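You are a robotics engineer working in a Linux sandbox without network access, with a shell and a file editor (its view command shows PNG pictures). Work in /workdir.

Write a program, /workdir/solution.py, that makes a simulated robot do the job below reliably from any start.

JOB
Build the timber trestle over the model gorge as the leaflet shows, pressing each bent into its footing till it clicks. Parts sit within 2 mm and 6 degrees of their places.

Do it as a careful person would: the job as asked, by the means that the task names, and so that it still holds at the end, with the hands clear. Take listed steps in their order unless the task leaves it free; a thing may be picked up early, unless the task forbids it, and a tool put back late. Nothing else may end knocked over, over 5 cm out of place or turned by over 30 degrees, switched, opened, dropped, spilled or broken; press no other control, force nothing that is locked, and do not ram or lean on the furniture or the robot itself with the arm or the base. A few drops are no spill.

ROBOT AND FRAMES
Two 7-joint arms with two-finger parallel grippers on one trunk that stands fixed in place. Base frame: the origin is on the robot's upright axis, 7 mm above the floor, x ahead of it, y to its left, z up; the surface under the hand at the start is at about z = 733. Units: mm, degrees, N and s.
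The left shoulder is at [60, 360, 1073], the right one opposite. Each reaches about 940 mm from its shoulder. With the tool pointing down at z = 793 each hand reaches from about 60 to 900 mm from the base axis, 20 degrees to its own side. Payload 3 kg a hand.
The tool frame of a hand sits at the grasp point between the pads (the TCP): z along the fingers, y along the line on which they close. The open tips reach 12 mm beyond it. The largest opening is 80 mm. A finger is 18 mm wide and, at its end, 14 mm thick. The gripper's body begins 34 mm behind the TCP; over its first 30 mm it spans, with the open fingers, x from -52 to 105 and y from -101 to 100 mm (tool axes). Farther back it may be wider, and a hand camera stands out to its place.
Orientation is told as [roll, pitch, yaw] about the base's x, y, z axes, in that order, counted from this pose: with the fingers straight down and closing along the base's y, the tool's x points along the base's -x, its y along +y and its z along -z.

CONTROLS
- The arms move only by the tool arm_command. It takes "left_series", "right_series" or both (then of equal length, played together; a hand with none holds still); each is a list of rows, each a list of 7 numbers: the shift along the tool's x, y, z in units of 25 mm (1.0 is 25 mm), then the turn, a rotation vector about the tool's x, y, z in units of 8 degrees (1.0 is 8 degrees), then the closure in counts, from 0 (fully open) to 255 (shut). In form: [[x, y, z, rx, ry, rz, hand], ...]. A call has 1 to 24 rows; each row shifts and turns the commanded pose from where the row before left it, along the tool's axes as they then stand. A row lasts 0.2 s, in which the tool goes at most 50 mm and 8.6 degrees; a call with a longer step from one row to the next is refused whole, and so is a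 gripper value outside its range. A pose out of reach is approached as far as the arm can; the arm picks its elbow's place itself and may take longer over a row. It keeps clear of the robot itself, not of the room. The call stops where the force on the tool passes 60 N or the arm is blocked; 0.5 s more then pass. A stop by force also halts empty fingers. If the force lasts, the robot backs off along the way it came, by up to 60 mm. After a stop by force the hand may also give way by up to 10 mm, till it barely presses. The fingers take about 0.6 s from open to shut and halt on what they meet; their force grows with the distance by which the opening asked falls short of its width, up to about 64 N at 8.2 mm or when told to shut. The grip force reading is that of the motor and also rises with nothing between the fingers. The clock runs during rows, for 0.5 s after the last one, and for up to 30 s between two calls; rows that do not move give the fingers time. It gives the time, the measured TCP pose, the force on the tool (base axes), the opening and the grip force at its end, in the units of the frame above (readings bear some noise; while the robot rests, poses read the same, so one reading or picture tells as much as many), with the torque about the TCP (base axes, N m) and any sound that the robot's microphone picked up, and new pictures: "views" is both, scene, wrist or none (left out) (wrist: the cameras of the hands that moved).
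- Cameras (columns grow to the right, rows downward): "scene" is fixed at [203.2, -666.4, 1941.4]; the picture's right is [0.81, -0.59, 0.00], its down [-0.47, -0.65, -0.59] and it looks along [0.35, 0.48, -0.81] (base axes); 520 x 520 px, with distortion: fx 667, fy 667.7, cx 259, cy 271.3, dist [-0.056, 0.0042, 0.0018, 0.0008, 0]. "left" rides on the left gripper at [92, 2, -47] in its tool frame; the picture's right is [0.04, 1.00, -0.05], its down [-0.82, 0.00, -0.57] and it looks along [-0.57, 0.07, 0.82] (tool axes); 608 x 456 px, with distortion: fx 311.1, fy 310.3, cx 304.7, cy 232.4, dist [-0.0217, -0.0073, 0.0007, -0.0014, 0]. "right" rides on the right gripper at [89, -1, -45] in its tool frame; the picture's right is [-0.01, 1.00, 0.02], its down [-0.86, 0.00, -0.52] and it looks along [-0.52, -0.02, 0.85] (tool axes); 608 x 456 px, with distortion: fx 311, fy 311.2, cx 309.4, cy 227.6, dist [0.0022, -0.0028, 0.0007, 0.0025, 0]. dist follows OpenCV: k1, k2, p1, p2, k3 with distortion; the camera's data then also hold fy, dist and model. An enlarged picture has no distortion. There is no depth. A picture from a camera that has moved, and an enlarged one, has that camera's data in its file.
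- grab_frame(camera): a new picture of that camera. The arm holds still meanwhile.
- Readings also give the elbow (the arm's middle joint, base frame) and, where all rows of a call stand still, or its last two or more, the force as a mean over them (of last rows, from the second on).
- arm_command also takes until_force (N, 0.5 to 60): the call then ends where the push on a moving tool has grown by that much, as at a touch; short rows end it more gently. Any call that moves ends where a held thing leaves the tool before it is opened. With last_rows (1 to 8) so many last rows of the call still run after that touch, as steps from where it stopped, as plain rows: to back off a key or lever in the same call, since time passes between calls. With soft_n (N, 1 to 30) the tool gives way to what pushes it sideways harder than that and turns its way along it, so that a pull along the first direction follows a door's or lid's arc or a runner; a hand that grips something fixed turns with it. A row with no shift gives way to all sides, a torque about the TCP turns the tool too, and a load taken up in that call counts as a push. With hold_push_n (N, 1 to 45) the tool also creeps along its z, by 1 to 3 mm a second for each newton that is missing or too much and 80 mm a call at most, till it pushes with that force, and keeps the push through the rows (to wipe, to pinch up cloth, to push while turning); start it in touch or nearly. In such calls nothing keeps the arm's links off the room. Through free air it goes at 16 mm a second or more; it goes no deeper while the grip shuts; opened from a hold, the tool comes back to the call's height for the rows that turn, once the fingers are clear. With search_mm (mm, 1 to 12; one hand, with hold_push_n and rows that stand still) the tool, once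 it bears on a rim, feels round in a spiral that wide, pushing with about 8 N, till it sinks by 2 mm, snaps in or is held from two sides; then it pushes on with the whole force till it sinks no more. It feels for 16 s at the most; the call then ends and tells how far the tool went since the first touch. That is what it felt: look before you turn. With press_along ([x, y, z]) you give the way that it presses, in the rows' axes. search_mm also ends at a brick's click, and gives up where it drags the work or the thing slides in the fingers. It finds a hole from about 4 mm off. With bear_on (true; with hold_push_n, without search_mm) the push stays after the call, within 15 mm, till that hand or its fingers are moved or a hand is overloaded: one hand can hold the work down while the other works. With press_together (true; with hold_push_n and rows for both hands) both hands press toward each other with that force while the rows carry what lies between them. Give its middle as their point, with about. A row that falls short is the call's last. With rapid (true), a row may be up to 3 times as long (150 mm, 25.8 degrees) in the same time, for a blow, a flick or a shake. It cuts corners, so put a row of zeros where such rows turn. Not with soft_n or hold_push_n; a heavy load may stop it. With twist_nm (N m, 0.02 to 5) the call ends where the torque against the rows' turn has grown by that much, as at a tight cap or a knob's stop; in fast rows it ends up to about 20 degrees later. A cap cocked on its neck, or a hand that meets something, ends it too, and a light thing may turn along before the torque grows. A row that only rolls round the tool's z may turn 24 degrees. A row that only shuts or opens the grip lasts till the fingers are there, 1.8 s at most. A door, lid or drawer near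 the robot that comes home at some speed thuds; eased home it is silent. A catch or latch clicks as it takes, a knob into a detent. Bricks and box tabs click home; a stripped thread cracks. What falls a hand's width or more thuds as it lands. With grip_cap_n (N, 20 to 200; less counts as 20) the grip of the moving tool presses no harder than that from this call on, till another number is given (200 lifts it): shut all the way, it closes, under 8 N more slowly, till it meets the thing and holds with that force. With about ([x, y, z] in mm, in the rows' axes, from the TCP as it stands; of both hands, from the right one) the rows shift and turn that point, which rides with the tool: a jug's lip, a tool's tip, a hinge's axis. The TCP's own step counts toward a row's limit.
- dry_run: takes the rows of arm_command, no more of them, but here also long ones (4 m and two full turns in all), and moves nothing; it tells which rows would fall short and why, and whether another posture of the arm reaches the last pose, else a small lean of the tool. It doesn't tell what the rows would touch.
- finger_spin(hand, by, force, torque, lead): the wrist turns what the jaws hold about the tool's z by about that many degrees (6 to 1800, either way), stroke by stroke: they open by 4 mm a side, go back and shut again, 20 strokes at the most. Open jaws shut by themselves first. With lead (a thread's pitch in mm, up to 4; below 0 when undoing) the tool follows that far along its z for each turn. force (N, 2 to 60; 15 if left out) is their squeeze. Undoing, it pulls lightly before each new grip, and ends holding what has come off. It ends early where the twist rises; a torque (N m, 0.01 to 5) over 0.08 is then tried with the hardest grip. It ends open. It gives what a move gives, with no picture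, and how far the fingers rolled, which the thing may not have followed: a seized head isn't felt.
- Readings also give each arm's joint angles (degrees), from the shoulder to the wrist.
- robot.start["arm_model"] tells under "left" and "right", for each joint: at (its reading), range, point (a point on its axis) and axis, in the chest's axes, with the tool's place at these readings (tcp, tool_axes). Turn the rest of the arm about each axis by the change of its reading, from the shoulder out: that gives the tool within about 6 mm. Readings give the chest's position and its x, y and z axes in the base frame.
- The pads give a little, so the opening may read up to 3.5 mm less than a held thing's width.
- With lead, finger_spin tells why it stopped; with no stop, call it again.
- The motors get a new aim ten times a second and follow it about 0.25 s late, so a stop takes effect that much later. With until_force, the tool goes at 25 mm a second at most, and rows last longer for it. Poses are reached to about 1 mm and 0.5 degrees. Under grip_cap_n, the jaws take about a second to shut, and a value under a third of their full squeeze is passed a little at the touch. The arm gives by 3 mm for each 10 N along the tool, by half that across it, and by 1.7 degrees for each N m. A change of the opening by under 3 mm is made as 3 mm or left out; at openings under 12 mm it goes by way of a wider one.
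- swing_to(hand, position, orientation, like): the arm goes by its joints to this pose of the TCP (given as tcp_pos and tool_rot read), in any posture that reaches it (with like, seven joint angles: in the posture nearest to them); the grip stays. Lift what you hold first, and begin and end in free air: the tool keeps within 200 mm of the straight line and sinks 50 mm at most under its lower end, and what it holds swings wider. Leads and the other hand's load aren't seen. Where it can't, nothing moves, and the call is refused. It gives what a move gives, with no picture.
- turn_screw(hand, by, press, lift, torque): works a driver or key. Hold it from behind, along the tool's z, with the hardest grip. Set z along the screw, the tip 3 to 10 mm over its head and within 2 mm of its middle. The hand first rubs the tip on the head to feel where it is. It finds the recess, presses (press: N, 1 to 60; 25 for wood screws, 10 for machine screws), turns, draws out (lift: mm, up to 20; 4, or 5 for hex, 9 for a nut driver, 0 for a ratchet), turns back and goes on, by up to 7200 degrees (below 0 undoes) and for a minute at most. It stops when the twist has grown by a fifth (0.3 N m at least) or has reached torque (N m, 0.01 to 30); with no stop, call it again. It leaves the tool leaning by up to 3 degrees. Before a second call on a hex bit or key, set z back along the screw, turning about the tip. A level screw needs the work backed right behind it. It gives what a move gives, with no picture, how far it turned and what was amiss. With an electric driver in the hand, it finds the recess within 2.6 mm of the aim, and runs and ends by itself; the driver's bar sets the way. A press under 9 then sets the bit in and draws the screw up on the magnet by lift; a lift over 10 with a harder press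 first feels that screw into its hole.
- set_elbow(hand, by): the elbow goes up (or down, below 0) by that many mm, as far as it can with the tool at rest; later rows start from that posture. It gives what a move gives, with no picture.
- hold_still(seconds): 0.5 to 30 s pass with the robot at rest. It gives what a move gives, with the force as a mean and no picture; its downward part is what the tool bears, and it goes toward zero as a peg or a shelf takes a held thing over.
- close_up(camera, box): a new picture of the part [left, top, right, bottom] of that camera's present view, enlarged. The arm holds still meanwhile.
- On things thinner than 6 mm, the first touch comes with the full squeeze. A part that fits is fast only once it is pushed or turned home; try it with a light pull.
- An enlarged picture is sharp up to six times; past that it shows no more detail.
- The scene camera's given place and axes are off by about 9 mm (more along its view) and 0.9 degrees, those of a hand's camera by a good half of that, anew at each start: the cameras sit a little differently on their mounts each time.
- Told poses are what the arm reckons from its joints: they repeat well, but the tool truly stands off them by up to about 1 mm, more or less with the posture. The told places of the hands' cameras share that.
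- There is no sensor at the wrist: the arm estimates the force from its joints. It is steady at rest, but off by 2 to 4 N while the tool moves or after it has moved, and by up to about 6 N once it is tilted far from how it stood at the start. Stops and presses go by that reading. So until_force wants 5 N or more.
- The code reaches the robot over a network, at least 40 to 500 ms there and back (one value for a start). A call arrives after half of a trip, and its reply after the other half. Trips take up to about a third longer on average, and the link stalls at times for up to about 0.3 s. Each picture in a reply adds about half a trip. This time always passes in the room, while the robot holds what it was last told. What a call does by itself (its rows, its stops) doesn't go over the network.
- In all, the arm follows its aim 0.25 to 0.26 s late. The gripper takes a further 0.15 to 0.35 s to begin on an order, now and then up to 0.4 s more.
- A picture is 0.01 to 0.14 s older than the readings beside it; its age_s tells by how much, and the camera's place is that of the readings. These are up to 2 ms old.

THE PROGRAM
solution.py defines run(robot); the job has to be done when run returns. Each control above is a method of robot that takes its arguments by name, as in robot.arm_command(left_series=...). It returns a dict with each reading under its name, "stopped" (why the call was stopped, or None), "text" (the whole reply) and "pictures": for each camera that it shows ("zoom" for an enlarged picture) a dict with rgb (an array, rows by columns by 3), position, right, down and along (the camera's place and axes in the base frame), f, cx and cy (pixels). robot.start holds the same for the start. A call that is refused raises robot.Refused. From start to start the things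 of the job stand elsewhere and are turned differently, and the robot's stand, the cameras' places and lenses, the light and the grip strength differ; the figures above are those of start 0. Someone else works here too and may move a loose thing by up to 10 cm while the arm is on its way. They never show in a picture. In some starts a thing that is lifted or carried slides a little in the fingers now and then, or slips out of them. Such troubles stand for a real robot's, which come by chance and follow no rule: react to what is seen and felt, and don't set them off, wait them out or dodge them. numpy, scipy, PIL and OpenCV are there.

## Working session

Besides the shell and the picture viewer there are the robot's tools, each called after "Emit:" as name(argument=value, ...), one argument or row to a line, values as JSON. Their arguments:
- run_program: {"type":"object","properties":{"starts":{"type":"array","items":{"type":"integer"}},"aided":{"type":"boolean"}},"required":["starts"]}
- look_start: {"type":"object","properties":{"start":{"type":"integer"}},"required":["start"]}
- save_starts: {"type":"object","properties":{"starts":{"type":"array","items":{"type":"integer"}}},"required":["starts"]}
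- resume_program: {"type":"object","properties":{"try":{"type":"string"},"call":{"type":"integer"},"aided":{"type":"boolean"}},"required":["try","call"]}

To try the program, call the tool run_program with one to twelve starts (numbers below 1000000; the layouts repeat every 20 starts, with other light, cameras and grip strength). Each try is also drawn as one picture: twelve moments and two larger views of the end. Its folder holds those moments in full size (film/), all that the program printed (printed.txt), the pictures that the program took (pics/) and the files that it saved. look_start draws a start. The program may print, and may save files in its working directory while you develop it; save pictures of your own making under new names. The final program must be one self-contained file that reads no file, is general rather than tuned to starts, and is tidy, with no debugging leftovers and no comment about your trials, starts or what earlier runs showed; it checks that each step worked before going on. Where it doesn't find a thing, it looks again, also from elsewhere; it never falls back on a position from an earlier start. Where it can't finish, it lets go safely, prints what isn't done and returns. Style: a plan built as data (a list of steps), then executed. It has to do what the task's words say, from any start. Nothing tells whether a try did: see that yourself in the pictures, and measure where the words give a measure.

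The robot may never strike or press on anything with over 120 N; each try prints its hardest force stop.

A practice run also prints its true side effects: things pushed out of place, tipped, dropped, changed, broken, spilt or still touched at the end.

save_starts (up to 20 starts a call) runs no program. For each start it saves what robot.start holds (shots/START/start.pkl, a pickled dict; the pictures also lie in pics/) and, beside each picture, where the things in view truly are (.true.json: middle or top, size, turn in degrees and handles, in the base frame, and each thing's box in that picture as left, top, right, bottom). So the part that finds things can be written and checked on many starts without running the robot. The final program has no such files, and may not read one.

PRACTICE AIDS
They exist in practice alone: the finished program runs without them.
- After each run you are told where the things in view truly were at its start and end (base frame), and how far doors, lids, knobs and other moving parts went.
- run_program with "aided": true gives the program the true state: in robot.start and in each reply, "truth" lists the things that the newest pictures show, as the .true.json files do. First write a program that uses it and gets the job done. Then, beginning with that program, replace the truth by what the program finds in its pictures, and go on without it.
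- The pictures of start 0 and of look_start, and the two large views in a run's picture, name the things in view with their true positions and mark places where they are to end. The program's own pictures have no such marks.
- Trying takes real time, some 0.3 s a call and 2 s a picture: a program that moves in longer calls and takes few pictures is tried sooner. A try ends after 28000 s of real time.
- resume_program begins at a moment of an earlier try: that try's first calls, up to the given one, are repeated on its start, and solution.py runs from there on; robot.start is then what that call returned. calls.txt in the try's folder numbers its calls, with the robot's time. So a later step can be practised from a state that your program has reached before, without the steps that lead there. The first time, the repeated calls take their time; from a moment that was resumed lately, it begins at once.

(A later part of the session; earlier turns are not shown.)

```bash
cd /workdir && cat src/30_vision.py
```

```text
# ---------------------------------------------------------------- pictures

# Middle and half width of each colour's tones, counted from the grey of the footings.
COLOURS = {
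    "grass": ((-0.4, -0.06, 0.34), (0.8, 0.1, 0.18)),
    "stone": ((0.0, -0.01, 0.0), (0.6, 0.04, 0.07)),
    "dark timber": ((-0.95, 0.18, 0.22), (0.6, 0.07, 0.15)),
    "light timber": ((-0.25, 0.25, 0.34), (0.36, 0.1, 0.16)),
    "sleepers": ((-0.75, 0.07, 0.04), (0.36, 0.06, 0.1)),
    "red": ((-0.4, 0.85, 0.4), (0.8, 0.45, 0.5)),
}
WOBBLE = 0.6


def camera_pose(picture):
    axes = np.array([picture["right"], picture["down"], picture["along"]], float).T
    return pose(picture["position"], Rotation.from_matrix(axes).as_matrix())


class View:
    """An undistorted picture. `told` is the camera's pose as reported, `at` the corrected one."""

    def __init__(self, picture, correction=np.eye(4), grey=None):
        self.rgb = np.ascontiguousarray(picture["rgb"], np.uint8)
        self.f = float(picture["f"])
        self.centre = np.array([picture["cx"], picture["cy"]], float) - 0.5
        if picture.get("dist") is not None:
            lens = np.array([[self.f, 0, self.centre[0]], [0, picture.get("fy", self.f), self.centre[1]], [0, 0, 1]])
            ideal = lens.copy()
            ideal[1, 1] = self.f
            self.rgb = cv2.undistort(self.rgb, lens, np.array(picture["dist"], float), None, ideal)
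        self.size = np.array(self.rgb.shape[1::-1])
        self.told = camera_pose(picture)
        self.at = self.told @ correction
        self.covers = []
        self._tones, self._edges, self._likeness = {}, {}, {}
        self.grey = np.median(self.tones(1.2), (0, 1)) if grey is None else grey

    def tones(self, blur):
        """Logarithmic brightness and two colour differences: steps in them do not depend on the light."""
        if blur not in self._tones:
            r, g, b = cv2.split(np.log(cv2.GaussianBlur(self.rgb.astype(np.float32), (0, 0), 0.6) + 14))
            self._tones[blur] = cv2.GaussianBlur(cv2.merge([(r + g + b) / 3, r - g, (r + g) / 2 - b]), (0, 0), blur)
        return self._tones[blur]

    def likeness(self, middle, width):
        """How well each pixel matches a colour, from 0 to 1."""
        if middle not in self._likeness:
            off = (self.tones(0.7) - np.float32(self.grey + middle)) / np.float32(width)
            self._likeness[middle] = 1 / (1 + np.square(off * off).sum(2) ** 2)
        return self._likeness[middle]

    def edge_maps(self, slack):
        """For eight directions: how clearly an edge with that normal passes within `slack` pixels."""
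        slack = max(1, round(slack))
        if slack not in self._edges:
            blur = 0.7 if slack < 4 else 1.2 if slack < 8 else 2.0
            dx, dy = (cv2.Sobel(self.tones(blur), -1, *d, scale=0.3 * np.hypot(blur, 0.9)) for d in ((1, 0), (0, 1)))
            xx, yy, xy = (cv2.GaussianBlur(p.sum(2), (0, 0), blur) for p in (dx * dx, dy * dy, dx * dy))
            maps = []
            for angle in np.arange(8) * np.pi / 4:
                share = np.maximum((xx - yy) * np.float32(np.cos(angle)) + 2 * xy * np.float32(np.sin(angle)), 0)
                found = cv2.dilate((share / (xx + yy + 0.05 ** 2)) ** 2, disc(slack))
                maps.append(cv2.GaussianBlur(found, (0, 0), 0.6 * slack))
            self._edges[slack] = np.array(maps) - 0.5 * np.mean(maps, 0)
        return self._edges[slack]

    def flat(self, points):
        """Pixels of points given in the camera's axes."""
        return points[..., :2] / np.maximum(points[..., 2:], 1.0) * self.f + self.centre

    def pixels(self, points):
        return self.flat(apply(inverse(self.at), points))

    def shows(self, pixels, border=2):
        return np.all((pixels >= border) & (pixels <= self.size - 1 - border), -1)

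    def sees(self, points, covers=(), border=4):
        """Which of the points are in the picture and behind none of the covers (shape, pose, margin)."""
        local = apply(inverse(self.at), points)
        seen = self.shows(self.flat(local), border) & (local[:, 2] > 20)
        for shape, at, grow in [*covers, *self.covers]:
            if seen.any():
                seen[seen] = ~shape.hides(apply(inverse(at), self.at[:3, 3]), apply(inverse(at), points[seen]), grow)
        return seen

    def read(self, image, points):
        """The values of an image of this view's size at the pixels of points."""
        column, row = np.moveaxis(self.pixels(points).round().clip(0, self.size - 1).astype(int), -1, 0)
        return image[row, column]

    def rays(self, pixels):
        slopes = (np.asarray(pixels, float) - self.centre) / self.f
        return np.concatenate([slopes, np.ones_like(slopes[..., :1])], -1) @ self.at[:3, :3].T

    def on_level(self, pixels, z):
        rays = self.rays(pixels)
        return self.at[:3, 3] + rays * (z - self.at[2, 3]) / np.minimum(rays[..., 2:], -1e-3)


def disc(radius):
    return cv2.getStructuringElement(cv2.MORPH_ELLIPSE, (2 * radius + 1, 2 * radius + 1))


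def sample(image, pixels):
    grid = np.ascontiguousarray(pixels, np.float32).reshape(pixels.shape[0], -1, 2)
    found = cv2.remap(image, grid, None, cv2.INTER_LINEAR, borderMode=cv2.BORDER_REPLICATE)
    return found.reshape(pixels.shape[:-1] + image.shape[2:])


# ---------------------------------------------------------------- fitting shapes to edges

def visible_edges(view, shape, seen_as, covers, among=slice(None)):
    """Indices, pixels and picture normals of the edge points of a shape whose pose in the camera is seen_as."""
    index = shape.edges_seen(np.linalg.inv(seen_as)[:3, 3], among)
    points = apply(seen_as, shape.points[index])
    keep = view.sees(apply(view.at, points), covers)
    index, points = index[keep], points[keep]
    pixels = view.flat(points)
    along = view.flat(points + shape.along[index] @ seen_as[:3, :3].T) - pixels
    keep = np.linalg.norm(along, axis=1) * points[:, 2] / view.f > 0.3
    return index[keep], pixels[keep], unit(along[keep, ::-1] * (1, -1))


def edge_offsets(view, pixels, normals, reach):
    """Offsets along the normals of the three best steps in tone within reach, and their strengths."""
    blur = 0.7 if reach < 7 else 1.2 if reach < 16 else 2.0
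    pitch = 0.7 * blur
    steps = np.arange(-int(reach / pitch) - 2, int(reach / pitch) + 3) * pitch
    line = pixels[:, None] + steps[:, None] * normals[:, None]
    side = (normals[:, ::-1] * (1, -1))[:, None] * 1.5 * blur
    tones = [sample(view.tones(blur), line + k * side) for k in (-2, -1, 0, 1, 2)]
    mean = sum(tones) / 5
    across = np.linalg.norm(mean[:, 2:] - mean[:, :-2], axis=2) / (2 * pitch) * np.hypot(blur, 0.9) * 2.5
    skew = np.linalg.norm(tones[3] - tones[1], axis=2)[:, 2:-2] / (3 * blur) * np.hypot(blur, 0.9) * 2.5
    before, here, after = across[:, :-2], across[:, 1:-1], across[:, 2:]
    strength = np.where((here > before) & (here >= after) & (skew < 0.5 * here + 0.02), here, 0)
    offset = steps[2:-2] + pitch * np.clip(0.5 * (before - after) / np.minimum(before - 2 * here + after, -1e-9), -1, 1)
    best = np.argsort(-strength, 1)[:, :3]
    return np.take_along_axis(offset, best, 1), np.take_along_axis(strength, best, 1)


def lone_edges(pixels, normals, apart=3.0):
    """False for edge points that have a parallel edge so close by that the two blur into one."""
    delta = pixels[None] - pixels[:, None]
    across = np.abs((delta * normals[:, None]).sum(2))
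    near = (delta ** 2).sum(2) < 64
    return ~(near & (across > 0.6) & (across < apart) & (np.abs(normals @ normals.T) > 0.95)).any(1)


def on_outline(view, shape, seen_as, pixels, normals):
    """Which edge points have the shape on one side only."""
    back = np.linalg.inv(view.at @ seen_as)
    one, two = (shape.hides(apply(back, view.at[:3, 3]), apply(back, view.at[:3, 3] + 2000 * view.rays(pixels + k * normals)))
                for k in (-2, 2))
    return one ^ two


@dataclass
class Fit:
    values: np.ndarray
    spread: np.ndarray
    scores: list
    counts: list

    @property
    def score(self):
        """Share of the expected edge points at which the pictures show an edge."""
        return float(np.dot(self.scores, self.counts) / max(sum(self.counts), 25))

    @property
    def evidence(self):
        """Of two fits to the same pictures, the one that explains more edges has more of this."""
        return (self.score - 0.3) * sum(self.counts)


def fit_edges(sights, poses_of, leeway, reaches, start=0.0, most=350):
    """Find the values for which the shapes' edges lie on the pictures' edges.

    sights: (view, shape, covers); poses_of(values): the shape's pose in the camera for each sight;
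    leeway: how far each value may plausibly be from zero; reaches: search widths in mm, round by round.
    """
    leeway = np.asarray(leeway, float)
    values = start * leeway
    for reach in reaches:
        found, counts = [], []
        for (view, shape, covers), seen_as in zip(sights, poses_of(values)):
            index, pixels, normals = visible_edges(view, shape, seen_as, covers)
            counts.append(len(index))
            keep = np.arange(len(index))[::len(index) // most + 1]
            per_mm = view.f / max(apply(seen_as, shape.points[index].mean(0) if len(index) else shape.middle)[2], 20)
            width = max(reach * per_mm, 2.0)
            if width < 7:
                keep = keep[lone_edges(pixels[keep], normals[keep])]
            index, pixels, normals = index[keep], pixels[keep], normals[keep]
            offset, strength = edge_offsets(view, pixels, normals, width) if len(index) else np.zeros((2, 0, 3))
            trust = strength ** 2 / (strength ** 2 + 0.07 ** 2) * np.sqrt(strength / (strength[:, :1] + 1e-9))
            if reach > 1.2 and (outer := on_outline(view, shape, seen_as, pixels, normals)).mean() > 0.1:
                trust[~outer] *= 0.15
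            found.append((view, shape.points[index], normals, (pixels * normals).sum(1)[:, None] + offset, trust,
                          np.full(len(index), width), np.full(len(index), max(0.8, 0.16 * per_mm))))
        goal, trust, width, close = (np.concatenate([f[k] for f in found]) for k in (3, 4, 5, 6))

        def lines(trial):
            return np.concatenate([(f[0].flat(apply(T, f[1])) * f[2]).sum(1) for f, T in zip(found, poses_of(trial))])

        here = lines(values)
        slopes = np.array([(lines(values + 1e-3 * row) - here) * 1e3 for row in np.diag(leeway)]).T
        change, rows = np.zeros(len(leeway)), np.arange(len(here))
        for share in (0.7, 0.5, 0.35, 0.25, 0.2, 0.2):
            errors = goal - (here + slopes @ change)[:, None]
            weights = trust / (1 + (errors / (share * width[:, None] + 0.2)) ** 2) ** 2
            pick = weights.argmax(1)
            weight = weights[rows, pick] / (0.25 * width + 0.8) ** 2
            normal = slopes.T @ (slopes * weight[:, None]) + np.eye(len(leeway))
            change = np.linalg.solve(normal, slopes.T @ (weight * (goal[rows, pick] - here)) - values / leeway)
        values = values + change * leeway
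    hits = (np.minimum(trust * 2.5, 1) * (np.abs(goal - lines(values)[:, None]) < close[:, None])).max(1)
    scores = [h.mean() if len(h) else 0.0 for h in np.split(hits, np.cumsum([len(f[1]) for f in found])[:-1])]
    return Fit(values, np.sqrt(np.diag(np.linalg.inv(normal))) * leeway, scores, counts)


def fit_pose(shape, views, guess, leeway, reaches, covers=(), tries=1):
    """The pose near the guess that fits the pictures; leeway is three shifts and three turns about the middle.

    Each of several cameras may stand a little beside its reckoned place.
    """
    pivot, back = guess @ pose(shape.middle), pose(-shape.middle)
    leeway = np.maximum([*leeway, *[WOBBLE * (len(views) > 1)] * 2 * len(views)], 1e-3)

    def poses_of(values):
        at = nudged(pivot, values) @ back
        return [shift(*aside) @ inverse(view.at) @ at for view, aside in zip(views, values[6:].reshape(-1, 2))]

    best = None
    for start in np.random.default_rng(0).normal(size=(tries, len(leeway))) * (np.arange(tries) > 0)[:, None]:
        fit = fit_edges([(view, shape, covers) for view in views], poses_of, leeway, reaches, 0.8 * start)
        best = fit if best is None or fit.score > best.score else best
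        if best.score > 0.8:
            break
    return nudged(pivot, best.values) @ back, best


# ---------------------------------------------------------------- searching for shapes

def grid(middle, half, pitch):
    axes = [m + pitch * np.arange(-int(h / pitch), int(h / pitch) + 1) for m, h in zip(middle, half)]
    return np.stack(np.meshgrid(*axes), -1).reshape(-1, len(axes))


class Search:
    """Looks for a shape whose core points have a colour, by rating many poses at once against the pictures."""

    def __init__(self, shape, core, colour, views, covers=()):
        self.shape, self.core, self.views, self.covers = shape, core, views, covers
        self.colours = [cv2.dilate(view.likeness(*COLOURS[colour]), disc(1)) for view in views]
        shares = np.cumsum(shape.lengths ** -0.5)
        self.some = np.searchsorted(shares, np.linspace(0, shares[-1], 130))

    @staticmethod
    def project(view, poses, points):
        """Camera matrices of the poses, and for each pose the columns, rows and flat indices of the points."""
        lens = np.array([[view.f, 0, view.centre[0]], [0, view.f, view.centre[1]], [0, 0, 1]])
        matrices = np.moveaxis(lens @ inverse(view.at)[:3] @ poses, 1, 0).astype(np.float32, order="C")
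        x, y, z = matrices @ np.c_[points, np.ones(len(points))].T.astype(np.float32)
        width, height = view.size.tolist()
        column, row = (np.clip(p / z.clip(1) + 0.5, 0, n - 1) for p, n in ((x, width), (y, height)))
        return matrices, column, row, row.astype(np.int32) * width + column.astype(np.int32)

    def tint(self, k, poses):
        return self.colours[k].take(self.project(self.views[k], poses, self.core)[3]).mean(1)

    def outline(self, k, poses, slack):
        view, shape, some = self.views[k], self.shape, self.some
        matrices, column, row, index = self.project(view, poses, shape.points[some])
        dx, dy, dz = matrices[..., :3] @ shape.along[some].T.astype(np.float32)
        layer = (np.arctan2(column * dz - dx, dy - row * dz) * (8 / np.pi) + 8.5).astype(np.int32) & 7
        eyes = np.einsum("nji,nj->ni", poses[:, :3, :3], view.at[:3, 3] - poses[:, :3, 3])
        one, two = (eyes @ side.T > (side * shape.points[some]).sum(1) for side in shape.sides[:, some])
        seen = (one ^ two) | (one & ~shape.smooth[some])
        edges = view.edge_maps(slack * view.f / np.median(matrices[2, :, 3]).clip(50))
        return (edges.take(index + layer * edges[0].size) * seen).sum(1) / (seen.sum(1) + 2)

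    def rate(self, poses, weights, slack=None):
        scores = np.zeros(len(poses))
        for k, weight in enumerate(weights.T):
            shown = np.flatnonzero(weight)
            for some in np.array_split(shown, len(shown) // 2000 + 1) if len(shown) else ():
                tint = self.tint(k, poses[some])
                scores[some] += weight[some] * (0.4 * tint + self.outline(k, poses[some], slack) if slack else tint)
        return scores

    def distinct(self, poses, scores, apart, count):
        """Indices of the best poses that differ from all better ones."""
        corners = poses[:, :3] @ np.r_[np.c_[self.shape.low, self.shape.high, self.shape.corners[1]], [[1, 1, 1]]]
        left, best = np.argsort(-scores), []
        while len(left) and len(best) < count:
            best.append(left[0])
            left = left[np.abs(corners[left] - corners[left[0]]).max((1, 2)) > apart]
        return best

    def find(self, turns, places, slack, leeway, count=3):
        """The likeliest poses, best first. They start as shift(place) @ turn and may stray by about the leeway."""
        centres = places + apply(turns[0], self.shape.middle)
        seen = np.array([view.sees(centres, self.covers) for view in self.views]).T
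        shares = seen / (seen.sum(1, keepdims=True) + 0.15)
        shifts = np.zeros((len(places), 4, 4))
        shifts[:, :3, 3] = places
        tints = np.array([self.rate(shifts + turn, shares) for turn in turns])
        order = np.argsort(-tints, axis=None)[:min((tints > 0.4).sum(), 60000)]
        if not len(order):
            return []
        turn, place = np.divmod(order, len(places))
        poses, weights = np.array(turns)[turn] + shifts[place], shares[place]
        keep = self.distinct(poses, self.rate(poses, weights, slack), 2 * slack, 8 * count)
        poses, weights = poses[keep], weights[keep]
        random, brood = np.random.default_rng(0), 50
        for share in (1, 0.8, 0.6, 0.45, 0.3):
            steps = random.normal(size=(len(poses) * brood, 6)) * leeway * share
            steps[::brood] = 0
            trials = np.repeat(poses @ pose(self.shape.middle), brood, 0)
            trials[:, :3, 3] += steps[:, :3]
            trials[:, :3, :3] = Rotation.from_rotvec(steps[:, 3:], degrees=True).as_matrix() @ trials[:, :3, :3]
            trials = trials @ pose(-self.shape.middle)
            scores = self.rate(trials, np.repeat(weights, brood, 0), slack * (1 if share > 0.7 else 0.45))
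            pick = scores.reshape(-1, brood).argmax(1) + brood * np.arange(len(poses))
            poses, scores = trials[pick], scores[pick]
        return list(poses[self.distinct(poses, scores, 1.5 * slack, count)])
```

```bash
cd /workdir && cat src/40_arm.py src/60_grasp.py
```

```text
# ---------------------------------------------------------------- the arms

DOWN = pose(turn=np.diag([-1.0, 1.0, -1.0]))
PAD_MIDDLE = 3.0
FULL_OPENING = 80.0


def tool_pose(at, yaw=0.0, pitch=0.0, roll=0.0):
    return pose(at) @ turned(z=yaw) @ turned(y=pitch) @ turned(x=roll) @ DOWN


def tilt(tool):
    return lean(tool @ DOWN)


def finger_solids(opening):
    half = opening / 2
    finger = [block(18, 14.2, -5.5, 11.8, (0, half + 7.1)),
              np.array([ring(21, 9, -22, (0, half + 21)), ring(18, 7, -5.5, (0, half + 11))]),
              block(21, 14.5, -34, -22, (0, half + 18.3))]
    return [solid * (1, side, 1) for solid in finger for side in (-1, 1)]


def body_solids(mount):
    """The gripper's body, the box on its back, the camera, and the wrist."""
    return [block(42, 204, -125, -34), block(62, 70, -110, -75), block(24, 40, -82, -43, (-41, 0)),
            apply(mount, block(30, 30, -35, 0)), drum(90, 90, -160, -110, 8), drum(60, 60, -290, -160, 8)]


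class Arm:
    """One arm. `at` is its measured tool pose, `aim` the commanded one, from which the rows count."""

    def __init__(self, robot, name):
        self.robot, self.name = robot, name
        self.side = 1 if name == "left" else -1
        start = robot.start
        self.shoulder = np.add(start["chest position"], start["arm_model"][name]["point"][0])
        self.clicks = 0
        self.note(start)
        self.aim, self.closure, self.lag = self.at, 0, np.zeros(6)
        self.frame = View(start["pictures"][name])
        self.told_mount = inverse(self.at) @ self.frame.told
        self.correction, self.grey = np.eye(4), None

    @property
    def mount(self):
        return self.told_mount @ self.correction

    def note(self, reply):
        roll, pitch, yaw = reply[f"{self.name}_tool_rot"]
        self.at = tool_pose(reply[f"{self.name}_tcp_pos"], yaw, pitch, roll)
        self.opening = reply[f"{self.name}_width"]
        self.force = np.array(reply[f"{self.name}_force"])
        self.stopped = reply["stopped"]
        self.clicks += any(line.startswith("heard") and ("snap" in line or "click" in line)
                           for line in reply["text"].splitlines())

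    # What it can reach

    def wrist(self, T):
        flange = T[:3, 3] - 207 * T[:3, 2]
        towards = self.shoulder - flange
        return flange + 88 * unit(towards - (towards @ T[:3, 2]) * T[:3, 2])

    def stretch(self, T):
        return np.linalg.norm(self.wrist(T) - self.shoulder)

    def reaches(self, T, most=708):
        x, y, _ = apply(inverse(T), self.wrist(T))
        last_joint = (self.side * np.degrees(np.arctan2(y, x)) + 225) % 360 - 225
        return 260 < self.stretch(T) < most and -197 < last_joint < 107

    def retreats(self, point):
        """Ever longer shifts that bring the point towards the arm."""
        return np.outer(np.arange(0, 400, 25), unit((self.shoulder - point) * (1, 1, 0)) + (0, 0, 0.15))

    def attitude(self, T):
        """The tool's tilt vector and its yaw, the latter on the branch that the last joint can turn to."""
        axis = np.cross((0, 0, -1), T[:3, 2])
        tipped = unit(axis) * tilt(T)
        x, y, _ = T[:3, 3] - self.shoulder
        bearing = np.degrees(np.arctan2(y, x))
        yaw = heading(turned(*-tipped) @ T @ DOWN)
        return np.array([*tipped[:2], bearing + self.side * ((self.side * (yaw - bearing) + 225) % 360 - 225)])

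    def line(self, A, B, step=45.0):
        """Poses after A up to B, each a row's length from the one before."""
        a, b = (np.r_[T[:3, 3], self.attitude(T)] for T in (A, B))
        count = int(max(np.linalg.norm((b - a)[:3]) / step, (np.linalg.norm((b - a)[3:5]) + abs(b[5] - a[5])) / 8)) + 1
        return [pose(v[:3]) @ turned(*v[3:5]) @ turned(z=v[5]) @ DOWN for v in np.linspace(a, b, count + 1)[1:]]

    def rows(self, poses):
        steps = [inverse(A) @ B for A, B in itertools.pairwise([self.aim, *poses])]
        return [[*(T[:3, 3] / 25).tolist(), *(spin_of(T) / 8).tolist(), self.closure] for T in steps]

    def can_follow(self, *targets):
        """Asks the robot whether the arm gets through these poses."""
        poses = [T for A, B in itertools.pairwise([self.aim, *targets]) for T in self.line(A, B)[::-1][::9][::-1]]
        try:
            return "fall short" not in self.robot.dry_run(**{f"{self.name}_series": self.rows(poses[:24])})["text"]
        except self.robot.Refused:
            return False

    # Moving

    def follow(self, poses, **options):
        """Go through the poses, a row each. False if the call was stopped."""
        for first in range(0, len(poses), 24):
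            some = poses[first:first + 24]
            self.note(self.robot.arm_command(**{f"{self.name}_series": self.rows(some)}, **options))
            distance, angle = gap(self.at, some[-1])
            rested = len(some) > 3 and some[-4] is some[-1]
            self.aim = self.at if self.stopped or (rested and (distance > 2.5 or angle > 1.2)) else some[-1]
            if self.stopped:
                return False
        return True

    def go(self, *targets, step=45.0, rest=0, **options):
        """Go through the targets; with rows of rest, ease into the last one."""
        poses = [self.aim, *(T for A, B in itertools.pairwise([self.aim, *targets]) for T in self.line(A, B, step))]
        if rest:
            poses[-1:] = [*(between(*poses[-2:], share) for share in (0.55, 0.85)), *poses[-1:] * (rest + 1)]
        return self.follow(poses[1:], **options)

    def settle(self, target):
        """Come down to the target. The joints' friction leaves the same lag each time, which is made up for."""
        for _ in range(4):
            aim = nudged(target, self.lag)
            above = shift(z=5) @ aim
            if not self.follow([*self.line(self.aim, above, 8), above, *self.line(above, aim, 1.3), aim]):
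                return
            error = np.r_[target[:3, 3] - self.at[:3, 3], spin_of(target[:3, :3] @ self.at[:3, :3].T)]
            self.lag = np.clip(self.lag + 0.9 * error, -3, 3)
            say('     settle', error, self.lag)
            if np.all(np.abs(error) < (0.25, 0.25, 0.8, 0.3, 0.3, 0.2)):
                return

    def lower(self, distance, force, step=1.0):
        """Go straight down until the force has grown by that much. True if it did."""
        start = self.aim
        if self.go(shift(z=-distance) @ start, step=max(step, distance / 22), until_force=force):
            return False
        self.aim = shift(z=self.at[2, 3] - start[2, 3]) @ start
        return True

    def move_fingers(self, opening):
        self.set_opening(opening)
        self.follow([self.aim] * 3)

    def set_opening(self, opening):
        """Takes effect with the next move."""
        self.closure = round(255 * (1 - min(opening, FULL_OPENING) / FULL_OPENING))

    # Looking

    def facing(self, target, distance, yaw, pitch, roll):
        """The tool pose of that attitude in which the camera faces the target from that distance."""
        turn = tool_pose((0, 0, 0), yaw, pitch, roll)
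        return pose(target - apply(turn @ self.mount @ turned(x=6), (0, 0, distance))) @ turn

    def view_poses(self, eye, target):
        """The tool poses in reach that put the camera at the eye, facing the target; the handiest first."""
        along = unit(target - eye)
        right = unit(np.cross((1, 0, 0), along))
        facing = pose(eye, np.c_[right, np.cross(along, right), along])
        poses = [facing @ turned(z=roll) @ turned(x=-6) @ inverse(self.mount) for roll in range(0, 360, 10)]
        yaw = self.attitude(self.aim)[2]
        return sorted((T for T in poses if self.reaches(T, 695) and tilt(T) < 45),
                      key=lambda T: tilt(T) + 0.2 * abs(self.attitude(T)[2] - yaw))

    def shoot(self, points=None, margin=8.0):
        """A picture, enlarged as far as the points with a margin in mm still fit in."""
        size = self.frame.size.astype(float)
        middle, extent = size / 2, size
        if points is not None:
            local = apply(inverse(self.at @ self.mount), points)
            pixels = np.clip(self.frame.flat(local), 0, size)
            needed = np.ptp(pixels, axis=0) + 2 * margin * self.frame.f / max(local[:, 2].mean(), 50)
            extent = size * np.clip((needed / size).max(), 1 / 6, 1)
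            middle = np.clip((pixels.min(0) + pixels.max(0)) / 2, extent / 2, size - extent / 2)
        box = np.r_[middle - extent / 2, middle + extent / 2].round().astype(int).tolist()
        view = View(self.robot.close_up(camera=self.name, box=box)["pictures"]["zoom"], self.correction, self.grey)
        self.at = view.told @ inverse(self.told_mount)
        view.covers.append((Shape(finger_solids(self.opening), drawn=0), self.at, 1.0))
        return view


# ---------------------------------------------------------------- choosing grasps

# Where on the pads (tool x, z) a grip's point may lie, and the price of that.
PAD_SPOTS = (((0, 3), 0), ((0, 6), 1), ((0, 8.5), 3), ((-3.5, 6.5), 2.5), ((3.5, 6.5), 2.5), ((-7, 10), 8), ((7, 10), 8))
# Room between each open finger and the part, and its price.
GAPS = ((6.0, 0), (4.0, 1.5), (2.5, 5), (1.6, 14))
RELEASE_GAP = 2.5
# The price of coming within (sideways, vertical) mm of something.
FINGER_ROOM = (((0, 0.6), np.inf), ((1, 0.6), 25), ((2, 0.6), 6), ((4, 0.6), 2), ((0, 2), 2.5))
BODY_ROOM = (((3, 2), np.inf), ((7, 6), 20), ((14, 12), 5))
CLUTTER_ROOM = (((4, -40), 30), ((4, 0), 30), ((14, 10), 12))
DETOUR_PRICE = 35


@lru_cache(None)
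def finger_points(opening):
    return skin(finger_solids(opening), 3)


@lru_cache(None)
def body_points(arm):
    return skin(body_solids(arm.mount), 9)


@lru_cache(None)
def hand_shape(arm, opening):
    return Shape(finger_solids(opening) + body_solids(arm.mount), drawn=0)


@dataclass
class Grasp:
    """hold: the tool's pose in the part's frame; goal: where the part is to be put."""
    price: float
    arm: Arm
    part: Part
    hold: np.ndarray
    width: float
    opening: float
    goal: np.ndarray

    @property
    def take(self):
        return self.part.at @ self.hold

    def holds(self):
        return -3.6 < self.arm.opening - self.width < 2


def holds(part):
    """The ways to hold a part as it lies: (price, hold, width)."""
    up = part.at[2, :3]
    for grip in part.kind.grips:
        if abs(grip.axis @ up) > 0.8:
            continue
        for y in (grip.axis, -grip.axis):
            z = unit((up @ y) * y - up)
            frame = pose(grip.point, np.c_[np.cross(y, z), y, z])
            for angle, ((x, depth), price) in itertools.product(np.arange(-70, 71, 5), PAD_SPOTS):
                yield grip.cost + price, frame @ turned(y=angle) @ shift(-x, 0, -depth), grip.width


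def effort(arm, tool):
    """The price of a tool pose by its posture alone."""
    if tilt(tool) > 72 or not arm.reaches(tool):
        return np.inf
    return (0.2 * tilt(tool) + 0.3 * max(0, tilt(tool) - 45) + 0.15 * max(0, arm.stretch(tool) - 670)
            + 0.025 * abs(arm.attitude(tool)[2] + 30 * arm.side))


def crowding(arm, tool, opening, relief, clutter=None):
    """The price of a tool pose by what the hand comes near to."""
    fingers, body = apply(tool, finger_points(opening)), apply(tool, body_points(arm))
    return sum(price for heights, points, room in ((relief, fingers, FINGER_ROOM), (relief, body, BODY_ROOM),
                                                   (clutter, body, CLUTTER_ROOM))
               for (margin, lift), price in room if heights and heights.clearance(points, margin) < lift)


def plan_grasps(site, arms, part, goals):
    """Grasps that take a part from where it lies to one of the goals (price, pose); the cheapest first."""
    relief = site.relief(but=part)
    options = []
    for (price, hold, width), arm in itertools.product(holds(part), arms):
        price += effort(arm, part.at @ hold)
        if price < np.inf:
            options += [(price + extra + effort(arm, goal @ hold), arm, hold, width, goal) for extra, goal in goals]
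    grasps = []
    for price, arm, hold, width, goal in sorted(options, key=lambda option: option[0]):
        if price >= (sorted(grasp.price for grasp in grasps)[40] if len(grasps) > 40 else np.inf):
            break
        if hand_shape(arm, width).distance(apply(inverse(hold), part.kind.skin)).min() < -0.8:
            continue
        price += crowding(arm, goal @ hold, min(width + 2 * RELEASE_GAP, FULL_OPENING), relief, site.clutter)
        if price < np.inf:
            extra, opening = min((extra + crowding(arm, part.at @ hold, width + 2 * room, relief, site.clutter),
                                  width + 2 * room) for room, extra in GAPS if width + 2 * room < FULL_OPENING)
            if extra < np.inf:
                grasps.append(Grasp(price + extra, arm, part, hold, width, opening, goal))
    return sorted(grasps, key=lambda grasp: grasp.price)


def resting_goals(site, part):
    """Poses (price, pose) on a free spot of the table, from which either hand can take the part anew."""
    relief = site.relief(but=part)
    patch = grid((0, 0, 0), (45, max(60, part.kind.shape.radius + 10), 0), 5)
    spots = sorted(grid((site.point(-215, 0)[0], 0, site.table), (40, 240, 0), 20),
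                   key=lambda spot: abs(spot[1]) - spot[0])
    spot = next((spot for spot in spots if relief.clearance(spot + patch, 4) > -1
                 and site.clutter.clearance(spot + 2.5 * patch, 14) > -1), None)
    if spot is None:
        return []
    yaws = (0, 180) if part.kind.shape.radius > 100 else range(0, 360, 45)
    upright = part.kind.rests[0]
    halfway = [rest for rest in part.kind.rests if lean(rest) < lean(part.at) - 45 and rest is not upright]
    return [(DETOUR_PRICE * (1 if rest is upright else 2), pose(spot) @ turned(z=yaw) @ rest)
            for rest in [upright, *halfway] for yaw in yaws]
```

```bash
cd /workdir && cat src/50_site.py src/70_survey.py
```

```text
# ---------------------------------------------------------------- what is known of the work

# How far round its last known place a part is looked for: at first, and once it has been moved or dropped.
NEAR, FAR = 45.0, 125.0


@dataclass(eq=False)
class Part:
    """askew: it need not lie flat; sure: its pose is known from close by; doubt: NEAR or FAR."""
    kind: Kind
    at: np.ndarray
    fit: Fit = None
    askew: bool = False
    sure: bool = False
    built: bool = False
    doubt: float = NEAR

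    @property
    def middle(self):
        return apply(self.at, self.kind.shape.middle)

    @property
    def corners(self):
        return apply(self.at, self.kind.hull.corners)

    def overlaps(self, other):
        return any(a.kind.hull.distance(apply(inverse(a.at) @ b.at, b.kind.skin)).min() < -1.5
                   or a.kind.hull.distance(apply(inverse(a.at), [b.middle]))[0] < 0
                   for a, b in ((self, other), (other, self)))


class Relief:
    """The height of whatever stands on each square millimetre in front of the robot."""
    CORNER, SIZE = np.array([150, -750]), np.array([1100, 1500])

    def __init__(self, heights):
        self.heights = np.full(self.SIZE, heights, np.float32)
        self._widened = {}

    def cells(self, points):
        return (points[:, :2] - self.CORNER).round().astype(int).clip(0, self.SIZE - 1)

    def add(self, shapes, at):
        self._widened = {}
        for solid in (apply(at, solid) for shape in shapes for solid in shape.solids):
            cells = self.cells(solid.reshape(-1, 3))
            window = tuple(slice(a, b + 1) for a, b in zip(cells.min(0), cells.max(0)))
            planes = faces(solid)
            rise = np.where(np.abs(planes[:, 2]) < 1e-6, 1e-6, planes[:, 2])
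            cuts = -((np.moveaxis(np.mgrid[window], 0, -1) + self.CORNER) @ planes[:, :2].T + planes[:, 3]) / rise
            top, bottom = cuts[..., rise > 0].min(2), cuts[..., rise < 0].max(2)
            self.heights[window] = np.maximum(self.heights[window], np.where(top > bottom, top, 0))

    def clearance(self, points, margin):
        """How far the lowest of the points is above everything within the margin around it."""
        if margin not in self._widened:
            self._widened[margin] = cv2.dilate(self.heights, disc(margin))
        return (points[:, 2] - self._widened[margin][tuple(self.cells(points).T)]).min()


class Site:
    """The gorge on its board, the leaflet, the parts, and the heights of whatever else stands about."""

    def __init__(self, at, scale):
        self.at, self.scale = at, scale
        self.kinds = make_kinds(scale)
        self.gorge = gorge_shape(scale)
        self.terrain = Shape([scale * solid for solid in terrain_solids()], drawn=0)
        self.board = Shape([scale * fixture_solids()[0]], drawn=0)
        self.holders = [Shape([scale * solid for solid in holder], drawn=0) for holder in holder_solids()]
        self.table = at[2, 3] - BOARD_THICKNESS * scale
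        self.leaflet = None
        self.parts, self.mistaken = [], []
        self.ground, self.clutter = Relief(self.table), Relief(self.table - 50)
        self.ground.add([self.gorge, Shape([scale * solid for solid in fixture_solids()], drawn=0)], at)

    def point(self, x, y, z=0.0):
        return apply(self.at, self.scale * np.array([x, y, z], float))

    def off_board(self, spots):
        """How far (x, y) spots lie outside the board; negative on it."""
        local = apply(inverse(self.at), np.c_[spots, np.zeros(len(spots))])
        return np.maximum(self.board.low - local, local - self.board.high)[:, :2].max(1)

    def add_leaflet(self, at, scale):
        self.leaflet = Shape([apply(at, scale * slab([(-3, -5), (185, -5), (185, 249), (143.5, 249)], -200, 200))], drawn=0)
        self.ground.add([self.leaflet], np.eye(4))

    def covers(self, but=None):
        return [(self.terrain, self.at, -0.5), (self.leaflet, np.eye(4), 0.0),
                *[(holder, self.at, -0.6) for holder in self.holders],
                *[(part.kind.hull, part.at, -0.2) for part in self.parts if part is not but]]

    def relief(self, but=None):
        relief = Relief(self.ground.heights)
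        for part in self.parts:
            if part is not but:
                relief.add([part.kind.hull], part.at)
        return relief

    def loose(self, kind):
        return [part for part in self.parts if part.kind is kind and not part.built]

    def lacks(self, kind):
        return sum(part.kind is kind for part in self.parts) < kind.count

    def coloured(self, colour, views, points):
        """Which of the points show the colour in most of the pictures that have them in sight."""
        matches = np.array([view.shows(view.pixels(points)) & (view.read(cv2.dilate(
            cv2.blur(view.likeness(*COLOURS[colour]), (3, 3)), disc(round(view.f / 80))), points) > 0.55) for view in views])
        some = np.flatnonzero(matches.any(0))
        seen = np.array([view.sees(points[some], self.covers()) for view in views])
        return some[(seen & matches[:, some]).sum(0) > np.maximum(0.7 * seen.sum(0), min(1, len(views) - 1))]

    def fitted(self, kind, views, guesses, askew=False):
        """Parts fitted to the pictures from the guesses, but for those that lie inside something else."""
        turn, parts = np.degrees(2 / kind.shape.radius), []
        leeway = (2, 2, 3, turn, turn, turn) if askew else (2, 2, 0.7 + kind.raised / 3, 0.2 * turn, 0.2 * turn, turn)
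        for guess in guesses:
            at, fit = fit_pose(kind.shape, views, guess, leeway, (4, 2.5, 1.5, 1, 0.7), self.covers())
            inside = min(shape.distance(apply(inverse(self.at) @ at, kind.skin)).min() for shape in (self.gorge, self.board))
            part = Part(kind, at, fit, askew)
            if inside > -4 and fit.score > 0.4 and not any(map(part.overlaps, self.parts)):
                parts.append(part)
        return parts

    def resting(self, kind, views, middle, half, rests):
        """Parts of a kind that may be lying flat on the board or the table."""
        spots = grid(middle[:2], half, 4)
        outside = self.off_board(spots)
        places = np.concatenate([np.c_[spots, np.full(len(spots), z)][keep]
                                 for z, keep in ((self.at[2, 3] + kind.raised, outside < 4), (self.table, outside > 0))])
        search = Search(kind.sketch, kind.core, kind.colour, views, self.covers())
        turn = np.degrees(2 / kind.shape.radius)
        guesses = []
        for rest in rests:
            some = self.coloured(kind.colour, views, places + apply(rest, kind.core.mean(0)) * (0, 0, 1))
            sweep = 360 / len(kind.twins) if rest is kind.rests[0] else 360
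            turns = [turned(z=yaw) @ rest for yaw in np.arange(0, sweep, 2 * turn)]
            guesses += search.find(turns, places[some], 2.5, (2, 2, kind.raised / 3, 0, 0, turn), 1 if kind.raised else 6)
        return self.fitted(kind, views, guesses)

    def leaning(self, kind, views, middle, half):
        """Parts of a kind that may be lying any way round, on whatever they have come to rest."""
        points = grid((*middle[:2], self.table + 60), (*half, 58), 5)
        points = points[self.coloured(kind.colour, views, points)]
        points = points[self.board.distance(apply(inverse(self.at), points)) > 2]
        turns = [pose(turn=R) @ pose(-kind.core.mean(0)) for R in Rotation.random(2500, random_state=0).as_matrix()]
        points = np.random.default_rng(0).permutation(points)[:400]
        search = Search(kind.sketch, kind.core, kind.colour, views, self.covers())
        return self.fitted(kind, views, search.find(turns, points, 3, (2, 2, 3, 6, 6, 6), 8), askew=True)

    def candidates(self, kind, views, middle, half, thorough):
        usual = len(kind.rests) if kind.shape.radius < 26 else 1
        found = self.resting(kind, views, middle, half, kind.rests[:usual])
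        if thorough and not any(part.fit.score > 0.7 for part in found):
            found += self.resting(kind, views, middle, half, kind.rests[usual:])
        if thorough and not any(part.fit.score > 0.7 for part in found):
            found += self.leaning(kind, views, middle, half)
        return found

    def find_parts(self, views, middle, half, wanted=None):
        """Find the loose parts within a region anew. Those of the wanted kind may lie any way round."""
        former = [part for part in self.parts if not part.built and np.all(np.abs(part.corners - middle)[:, :2] < half)]
        self.parts = [part for part in self.parts if part not in former]
        known = len(self.parts)
        for colour in ("sleepers", "light timber", "dark timber", "red", "stone"):
            hints = [again for part in former if part.kind.colour == colour
                     for again in self.fitted(part.kind, views, [part.at], part.askew)]
            if wanted and wanted.colour != colour:
                self.admit([part for part in hints if part.fit.score > 0.55])
            while self.admit(hints + [part for kind in self.kinds.values() if kind.colour == colour and self.lacks(kind)
                                      for part in self.candidates(kind, views, middle, half, kind is wanted)]):
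                pass
        return self.parts[known:]

    def admit(self, candidates):
        """Take on the best candidate, and further ones as long as they are clear. True if any was taken."""
        known = len(self.parts)
        for part in sorted(candidates, key=self.belief, reverse=True):
            if self.lacks(part.kind) and not any(map(part.overlaps, self.parts)):
                if len(self.parts) > known and part.fit.score < 0.62:
                    break
                self.parts.append(part)
        return len(self.parts) > known

    def belief(self, part):
        """The evidence for a part, less where a closer look has already shown that none is there."""
        return part.fit.evidence / 4 ** sum(np.linalg.norm(part.middle - other.middle) < 15 for other in self.mistaken)

    def find_clutter(self, views):
        """Beside the board, a column is taken up as far as no picture shows the bare table through it."""
        spots = grid(self.at[:2, 3], (400, 650), 6)
        spots = np.c_[spots, np.full(len(spots), self.table)][self.off_board(spots) > 12]
        spots = spots[self.leaflet.distance(spots) > 8]
        levels = np.arange(6, 170, 12)
        blocked, free = np.zeros((2, len(levels), len(spots)), bool)
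        for view in views:
            shown = spots[view.sees(spots, self.covers()[:2]) & (spots[:, 0] < self.at[0, 3] + 100)]
            tone = np.median(view.read(view.tones(0.7), shown), 0) - view.grey
            bare = cv2.erode(cv2.blur(view.likeness(tuple(tone), (0.7, 0.06, 0.08)), (3, 3)), disc(2)) > 0.5
            for k, level in enumerate(levels):
                points = spots + (0, 0, level)
                seen, through = view.sees(points, self.covers()[:2]), view.read(bare, points)
                free[k] |= seen & through
                blocked[k] |= seen & ~through
        heights = 12 * np.cumprod(~free, 0).sum(0) * blocked[0]
        self.clutter.add([Shape([block(7, 7, 0, h, spot)], drawn=0) for spot, h in zip(spots, heights) if h > 36],
                         shift(z=self.table))


# ---------------------------------------------------------------- the plan

@dataclass
class Step:
    """Put a part at a place in the gorge's frame, where it sinks `depth` into a slot or over a peg."""
    part: str
    place: tuple
    depth: float
    clicks: bool = False

    def __str__(self):
        y = self.place[1]
        return f"the {'left' if y > 0 else 'right' if y < 0 else 'middle'} {self.part}"


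def make_plan(barrels):
    """The leaflet's steps; barrels are the (x, y) at which its view from above shows them."""
    return [
        Step("tall bent", (0, 0, 12), 4.5, clicks=True),
        *[Step("medium bent", (0, y, 26), 4.5, clicks=True) for y in (-50, 50)],
        *[Step("short bent", (0, y, 46), 4.5, clicks=True) for y in (-100, 100)],
        *[Step("abutment", (0, y, 66), 4.5) for y in (139, -139)],
        *[Step("stringer", (0, y, 84), 3.5) for y in (100, 0, -100)],
        Step("track", (0, 0, 93), 3.0),
        *[Step("platform", (x, y, 84), 3.5) for x, y in barrels],
    ]


class Setback(Exception):
    """Something did not work; the step may be tried again."""


class Failure(Exception):
    """The job cannot be finished."""


# ---------------------------------------------------------------- measuring the gorge and the cameras

@dataclass
class Sighting:
    """The pose of a gorge of the usual scale in a camera, and the pose of that camera as it was told."""
    arm: Arm
    told: np.ndarray
    seen_as: np.ndarray
    weight: float


def reconcile(sightings, arms):
    """The gorge's pose and scale that agree best with the sightings. Corrects the cameras' mounts to match."""
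    first = sightings[0].told @ sightings[0].seen_as
    pivot = np.array([0, 0, 35])

    def unpack(values):
        return (pose(first[:3, 3] + values[:3]) @ turned(z=heading(first) + values[3]), USUAL_SCALE + values[4] / 100,
                {arm: nudged(np.eye(4), six) for arm, six in zip(arms, values[5:].reshape(2, 6))})

    def misfits(values):
        at, scale, corrections = unpack(values)
        rows = [values[4:] / np.r_[3, [3, 3, 8, 0.5, 0.5, 0.5] * 2]]
        for one in sightings:
            expected = inverse(one.told @ corrections[one.arm]) @ at
            offset = apply(one.seen_as, pivot * USUAL_SCALE) * scale / USUAL_SCALE - apply(expected, pivot * scale)
            turn = spin_of(one.seen_as[:3, :3] @ expected[:3, :3].T)
            rows.append(one.weight * np.r_[offset, turn] / (0.35, 0.35, 0.7, 0.25, 0.25, 0.08))
        return np.concatenate(rows)

    at, scale, corrections = unpack(least_squares(misfits, np.zeros(17), loss="soft_l1", f_scale=1.5).x)
    for arm in arms:
        arm.correction = corrections[arm]
    return at, scale


def spot_gorge(view, middle, half, yaws, slack):
    """The pose in which a gorge of the usual scale fits the picture best, and its score."""
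    shape = gorge_shape(USUAL_SCALE)
    ray = unit(middle - view.at[:3, 3])
    places = np.concatenate([grid(middle + depth * ray, (*half[:2], 0), 1.5 * slack)
                             for depth in np.arange(-half[2], half[2] + 1, 5 * slack)])
    green = cv2.blur(view.likeness(*COLOURS["grass"]), (round(view.f / 6),) * 2)
    guesses = Search(shape, USUAL_SCALE * GRASS, "grass", [view]).find(
        [turned(z=yaw) for yaw in yaws], places[view.read(green, places) > 0.2], slack, (1.5, 1.5, 3, 0.2, 0.2, 0.6))
    fits = [fit_pose(shape, [view], guess, (2.5, 2.5, 5, 0.7, 0.7, 1), (2.5, 2, 1.5, 1, 0.7, 0.5), tries=6)
            for guess in guesses]
    return max(((at, fit.score) for at, fit in fits), key=lambda found: found[1], default=(None, 0))


# ---------------------------------------------------------------- looking round

# The left hand's views, which the right one mirrors. For calibrating: the y on the gorge that the camera faces,
# and the tool's yaw, pitch and roll. For surveying: where the camera stands and what it faces, in the gorge's frame.
CALIBRATION_VIEWS = ((30, -45, 14, 0), (-100, 0, 0, 0), (30, 0, -10, -22), (30, 40, -15, 0), (180, 0, 0, 0),
                     (30, 0, 0, 0), (30, -20, 10, 15))
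SURVEY_VIEWS = (((-190, 90, 370), (-30, 170, 0)), ((-170, 340, 370), (-30, 250, 0)), ((60, 260, 370), (0, 150, 0)))


class Surveyor:
    """Moves the hands through free air and finds out where things are."""

    def __init__(self, robot):
        self.left, self.right = self.arms = [Arm(robot, "left"), Arm(robot, "right")]
        self.busy = set(self.arms)
        self.site = None
        self.sightings = []

    def travel(self, arm, target, load=None, but=None):
        """Go up, across and down to the target, as high as the hand and its load (points, tool axes) need."""
        self.make_room(arm)
        self.busy.add(arm)
        return arm.go(*self.route(arm, target, load, but), step=45 if load is None else 25, rest=3)

    def route(self, arm, target, load=None, but=None):
        height = max(arm.aim[2, 3], target[2, 3])
        if self.site:
            points = np.r_[finger_points(round(arm.opening)), body_points(arm), np.zeros((1, 3)) if load is None else load]
            relief = self.site.relief(but)
            np.maximum(np.maximum(relief.heights, self.site.clutter.heights), self.site.point(0, 0, 76)[2], relief.heights)
            height = max(height, *(T[2, 3] + 12 - relief.clearance(apply(T, points), 7) for T in arm.line(arm.aim, target, 10)))
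        corners = [shift(z=height - T[2, 3]) @ T for T in (arm.aim, target) if height - T[2, 3] > 1]
        return [*corners, target]

    def make_room(self, arm=None):
        """Take every arm but this one off to its own side."""
        for other in self.busy - {arm}:
            other.go(*self.route(other, tool_pose((330, 500 * other.side, 1070))))
            self.busy.discard(other)

    def look(self, arm, tools, points=None):
        """A picture of the points from the first of the tool poses that the arm gets to."""
        arm.set_opening(FULL_OPENING)
        hand = np.r_[body_points(arm), finger_points(FULL_OPENING)]
        for tool in tools:
            clear = not self.site or self.site.ground.clearance(apply(tool, hand), 14) > 35
            if clear and arm.reaches(tool, 695) and arm.can_follow(tool) and self.travel(arm, tool):
                break
        return arm.shoot(points)

    def look_from(self, arm, eye, target, points=None):
        tools = (tool for retreat in arm.retreats(eye) for tool in arm.view_poses(eye + retreat, target)[:8:4])
        return self.look(arm, tools, points)

    def find_gorge(self):
        for x, y in ((700, 0), (700, 250), (700, -250), (520, 0)):
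            arm, middle = self.left if y >= 0 else self.right, np.array([x, y, 750])
            view = self.look_from(arm, middle + (-200, 0, 365), middle + (40, 0, 0))
            at, score = spot_gorge(view, middle, (170, 280, 40), np.arange(-20, 21, 2), 2)
            if score > 0.4:
                self.sightings = [Sighting(arm, view.told, inverse(view.at) @ at, 0.2)]
                self.left.grey = self.right.grey = view.grey
                self.site = Site(*reconcile(self.sightings, self.arms))
                if self.calibrate(self.left) and self.calibrate(self.right):
                    return
        raise Failure("the gorge was not found")

    def calibrate(self, arm):
        """Look at the gorge from several sides, to learn where it is and how the camera sits on this hand."""
        greys = []
        for y, yaw, pitch, roll in CALIBRATION_VIEWS:
            site = self.site
            tool = arm.facing(site.point(0, arm.side * y, 30), 250, arm.side * yaw, pitch, arm.side * roll)
            view = self.look(arm, (pose(retreat) @ tool for retreat in arm.retreats(tool[:3, 3])),
                             apply(site.at, site.scale * RIMS * (2.2, 1.1, 1)))
            middle = view.at[:3, 3] + (site.at[:3, 3] - view.at[:3, 3]) * USUAL_SCALE / site.scale
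            at, score = spot_gorge(view, middle, (15, 15, 18), heading(site.at) + np.arange(-3, 4), 1.2)
            if score > 0.6:
                self.sightings.append(Sighting(arm, view.told, inverse(view.at) @ at, score ** 2))
                self.site = Site(*reconcile(self.sightings, self.arms))
                greys.append(np.median(view.read(view.tones(0.7), apply(at, USUAL_SCALE * RIMS)), 0))
                arm.grey = np.median(greys, 0)
            if len(greys) == 5:
                break
        return len(greys) >= 4

    def read_leaflet(self):
        """Notes where the leaflet stands, and returns the places of the barrels in its view from above."""
        site, shape = self.site, leaflet_shape(1.0)
        for arm, eye in ((self.right, (-80, -60, 340)), (self.left, (-60, 20, 320)), (self.right, (-150, -150, 400))):
            view = self.look_from(arm, site.point(*eye), site.point(170, -40, 40))
            places = np.concatenate([grid(site.point(170, 0, z), (130, 200, 0), 6) for z in range(-26, 7, 8)])
            guesses = Search(shape, apply(PLAN_VIEW, PLAN_SCALE * GRASS * (1, 1, 0)), "grass", [view]).find(
                [turned(z=yaw) for yaw in range(-20, 21, 2)], places, 4, (3, 3, 4, 0, 0, 1), 2)
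            for guess in guesses:
                at, fit = fit_pose(shape, [view], guess, (4, 4, 6, 0.1, 0.3, 1), (6, 4, 3, 2), tries=6)
                ends = [[(x, y) for x in (-29, 29)] for y in (50, -50)]
                red = np.array([[view.read(view.tones(1.2)[..., 1], apply(
                    at @ PLAN_VIEW, PLAN_SCALE * grid((x, y, 0), (5, 5, 0), 1))).max() for x, y in pair] for pair in ends])
                if fit.score > 0.7 and np.ptp(red, axis=1).min() > 0.12:
                    eye = view.at[:3, 3]
                    scale = (site.table + SHEET_FOOT - eye[2]) / (at[2, 3] - eye[2])
                    site.add_leaflet(pose(eye + scale * (at[:3, 3] - eye), at[:3, :3]), scale)
                    return [pair[k] for pair, k in zip(ends, red.argmax(1))]
        raise Failure("the leaflet could not be read")

    def survey(self, wanted=None, turn=0):
        """Look over the whole table. Each turn looks from other places."""
        site, views = self.site, []
        for arm in sorted(self.arms, key=lambda arm: arm not in self.busy):
            for eye, target in SURVEY_VIEWS:
                eye, target = (site.point(x, arm.side * y, z) for x, y, z in (eye, target))
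                views.append(self.look_from(arm, eye + apply(turned(z=130 * turn), (50 * (turn > 0), 0, 0)), target))
        site.find_parts(views, site.point(-20, 0), (380, 580), wanted)
        return views

    def views_round(self, points, count, turn=0):
        """Enlarged pictures of the points from up to three sides."""
        middle = (points.min(0) + points.max(0)) / 2
        arm = max(self.arms, key=lambda arm: arm.side * middle[1] + 300 * (arm in self.busy))
        height = max(self.site.table + 290, middle[2] + 200) - middle[2]
        return [self.look_from(arm, middle + apply(turned(z=35 * turn), (x, arm.side * y, height)), middle, points)
                for x, y in ((-110, -70), (-50, 140), (70, 30))[:count]]

    def inspect(self, part, turn):
        """Look closely at where a part is believed to be, and find the loose parts there anew."""
        site, middle, half = self.site, part.middle, part.kind.shape.radius + part.doubt
        points = block(2 * half, 2 * half, site.table, max(site.table + 40, middle[2]), middle).reshape(-1, 3)
        found = site.find_parts(self.views_round(points, 3, turn), middle, (half, half), part.kind)
        for other in found:
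            other.sure = (other.kind.colour == part.kind.colour and part.doubt == NEAR and other.fit.score > 0.55 - 0.03 * turn
                          and np.abs(other.middle - middle)[:2].max() < half - 5)
        if not any(other.kind is part.kind and (other.sure or part.doubt == FAR) for other in found):
            site.mistaken.append(part)

    def locate(self, kind):
        """The loose parts of a kind whose poses are known from close by."""
        site = self.site
        for turn in range(8):
            part = max(site.loose(kind), key=site.belief, default=None)
            if sure := [part for part in site.loose(kind) if part.sure]:
                return sure
            if part and turn not in (3, 6):
                self.inspect(part, turn)
            else:
                self.survey(kind, turn + 1)
        raise Failure(f"no loose {kind.name} was found")

    def drift(self, views, but, covers=()):
        """How the gorge and what is built on it appear shifted in these pictures."""
        site = self.site
        pivot = site.at @ shift(z=60)
        things = [(site.gorge, site.at, site.covers(but)[1:])]
        things += [(part.kind.shape, part.at, [(site.gorge, site.at, -0.4), *(c for c in things[0][2] if c[1] is not part.at)])
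                   for part in site.parts if part.built and part is not but]
        sights = [(view, shape, [*own, *covers]) for view in views for shape, _, own in things]
        fit = fit_edges(sights, lambda values: [inverse(view.at) @ nudged(pivot, values) @ inverse(pivot) @ at
                                                for view in views for _, at, _ in things],
                        (0.7, 0.7, 0.5, 0.12, 0.12, 0.2), (1.6, 1.2, 0.8, 0.5), most=200)
        say('   drift', fit.values, round(fit.score, 2), sum(fit.counts))
        return nudged(pivot, fit.values * (fit.score > 0.35)) @ inverse(pivot)
```

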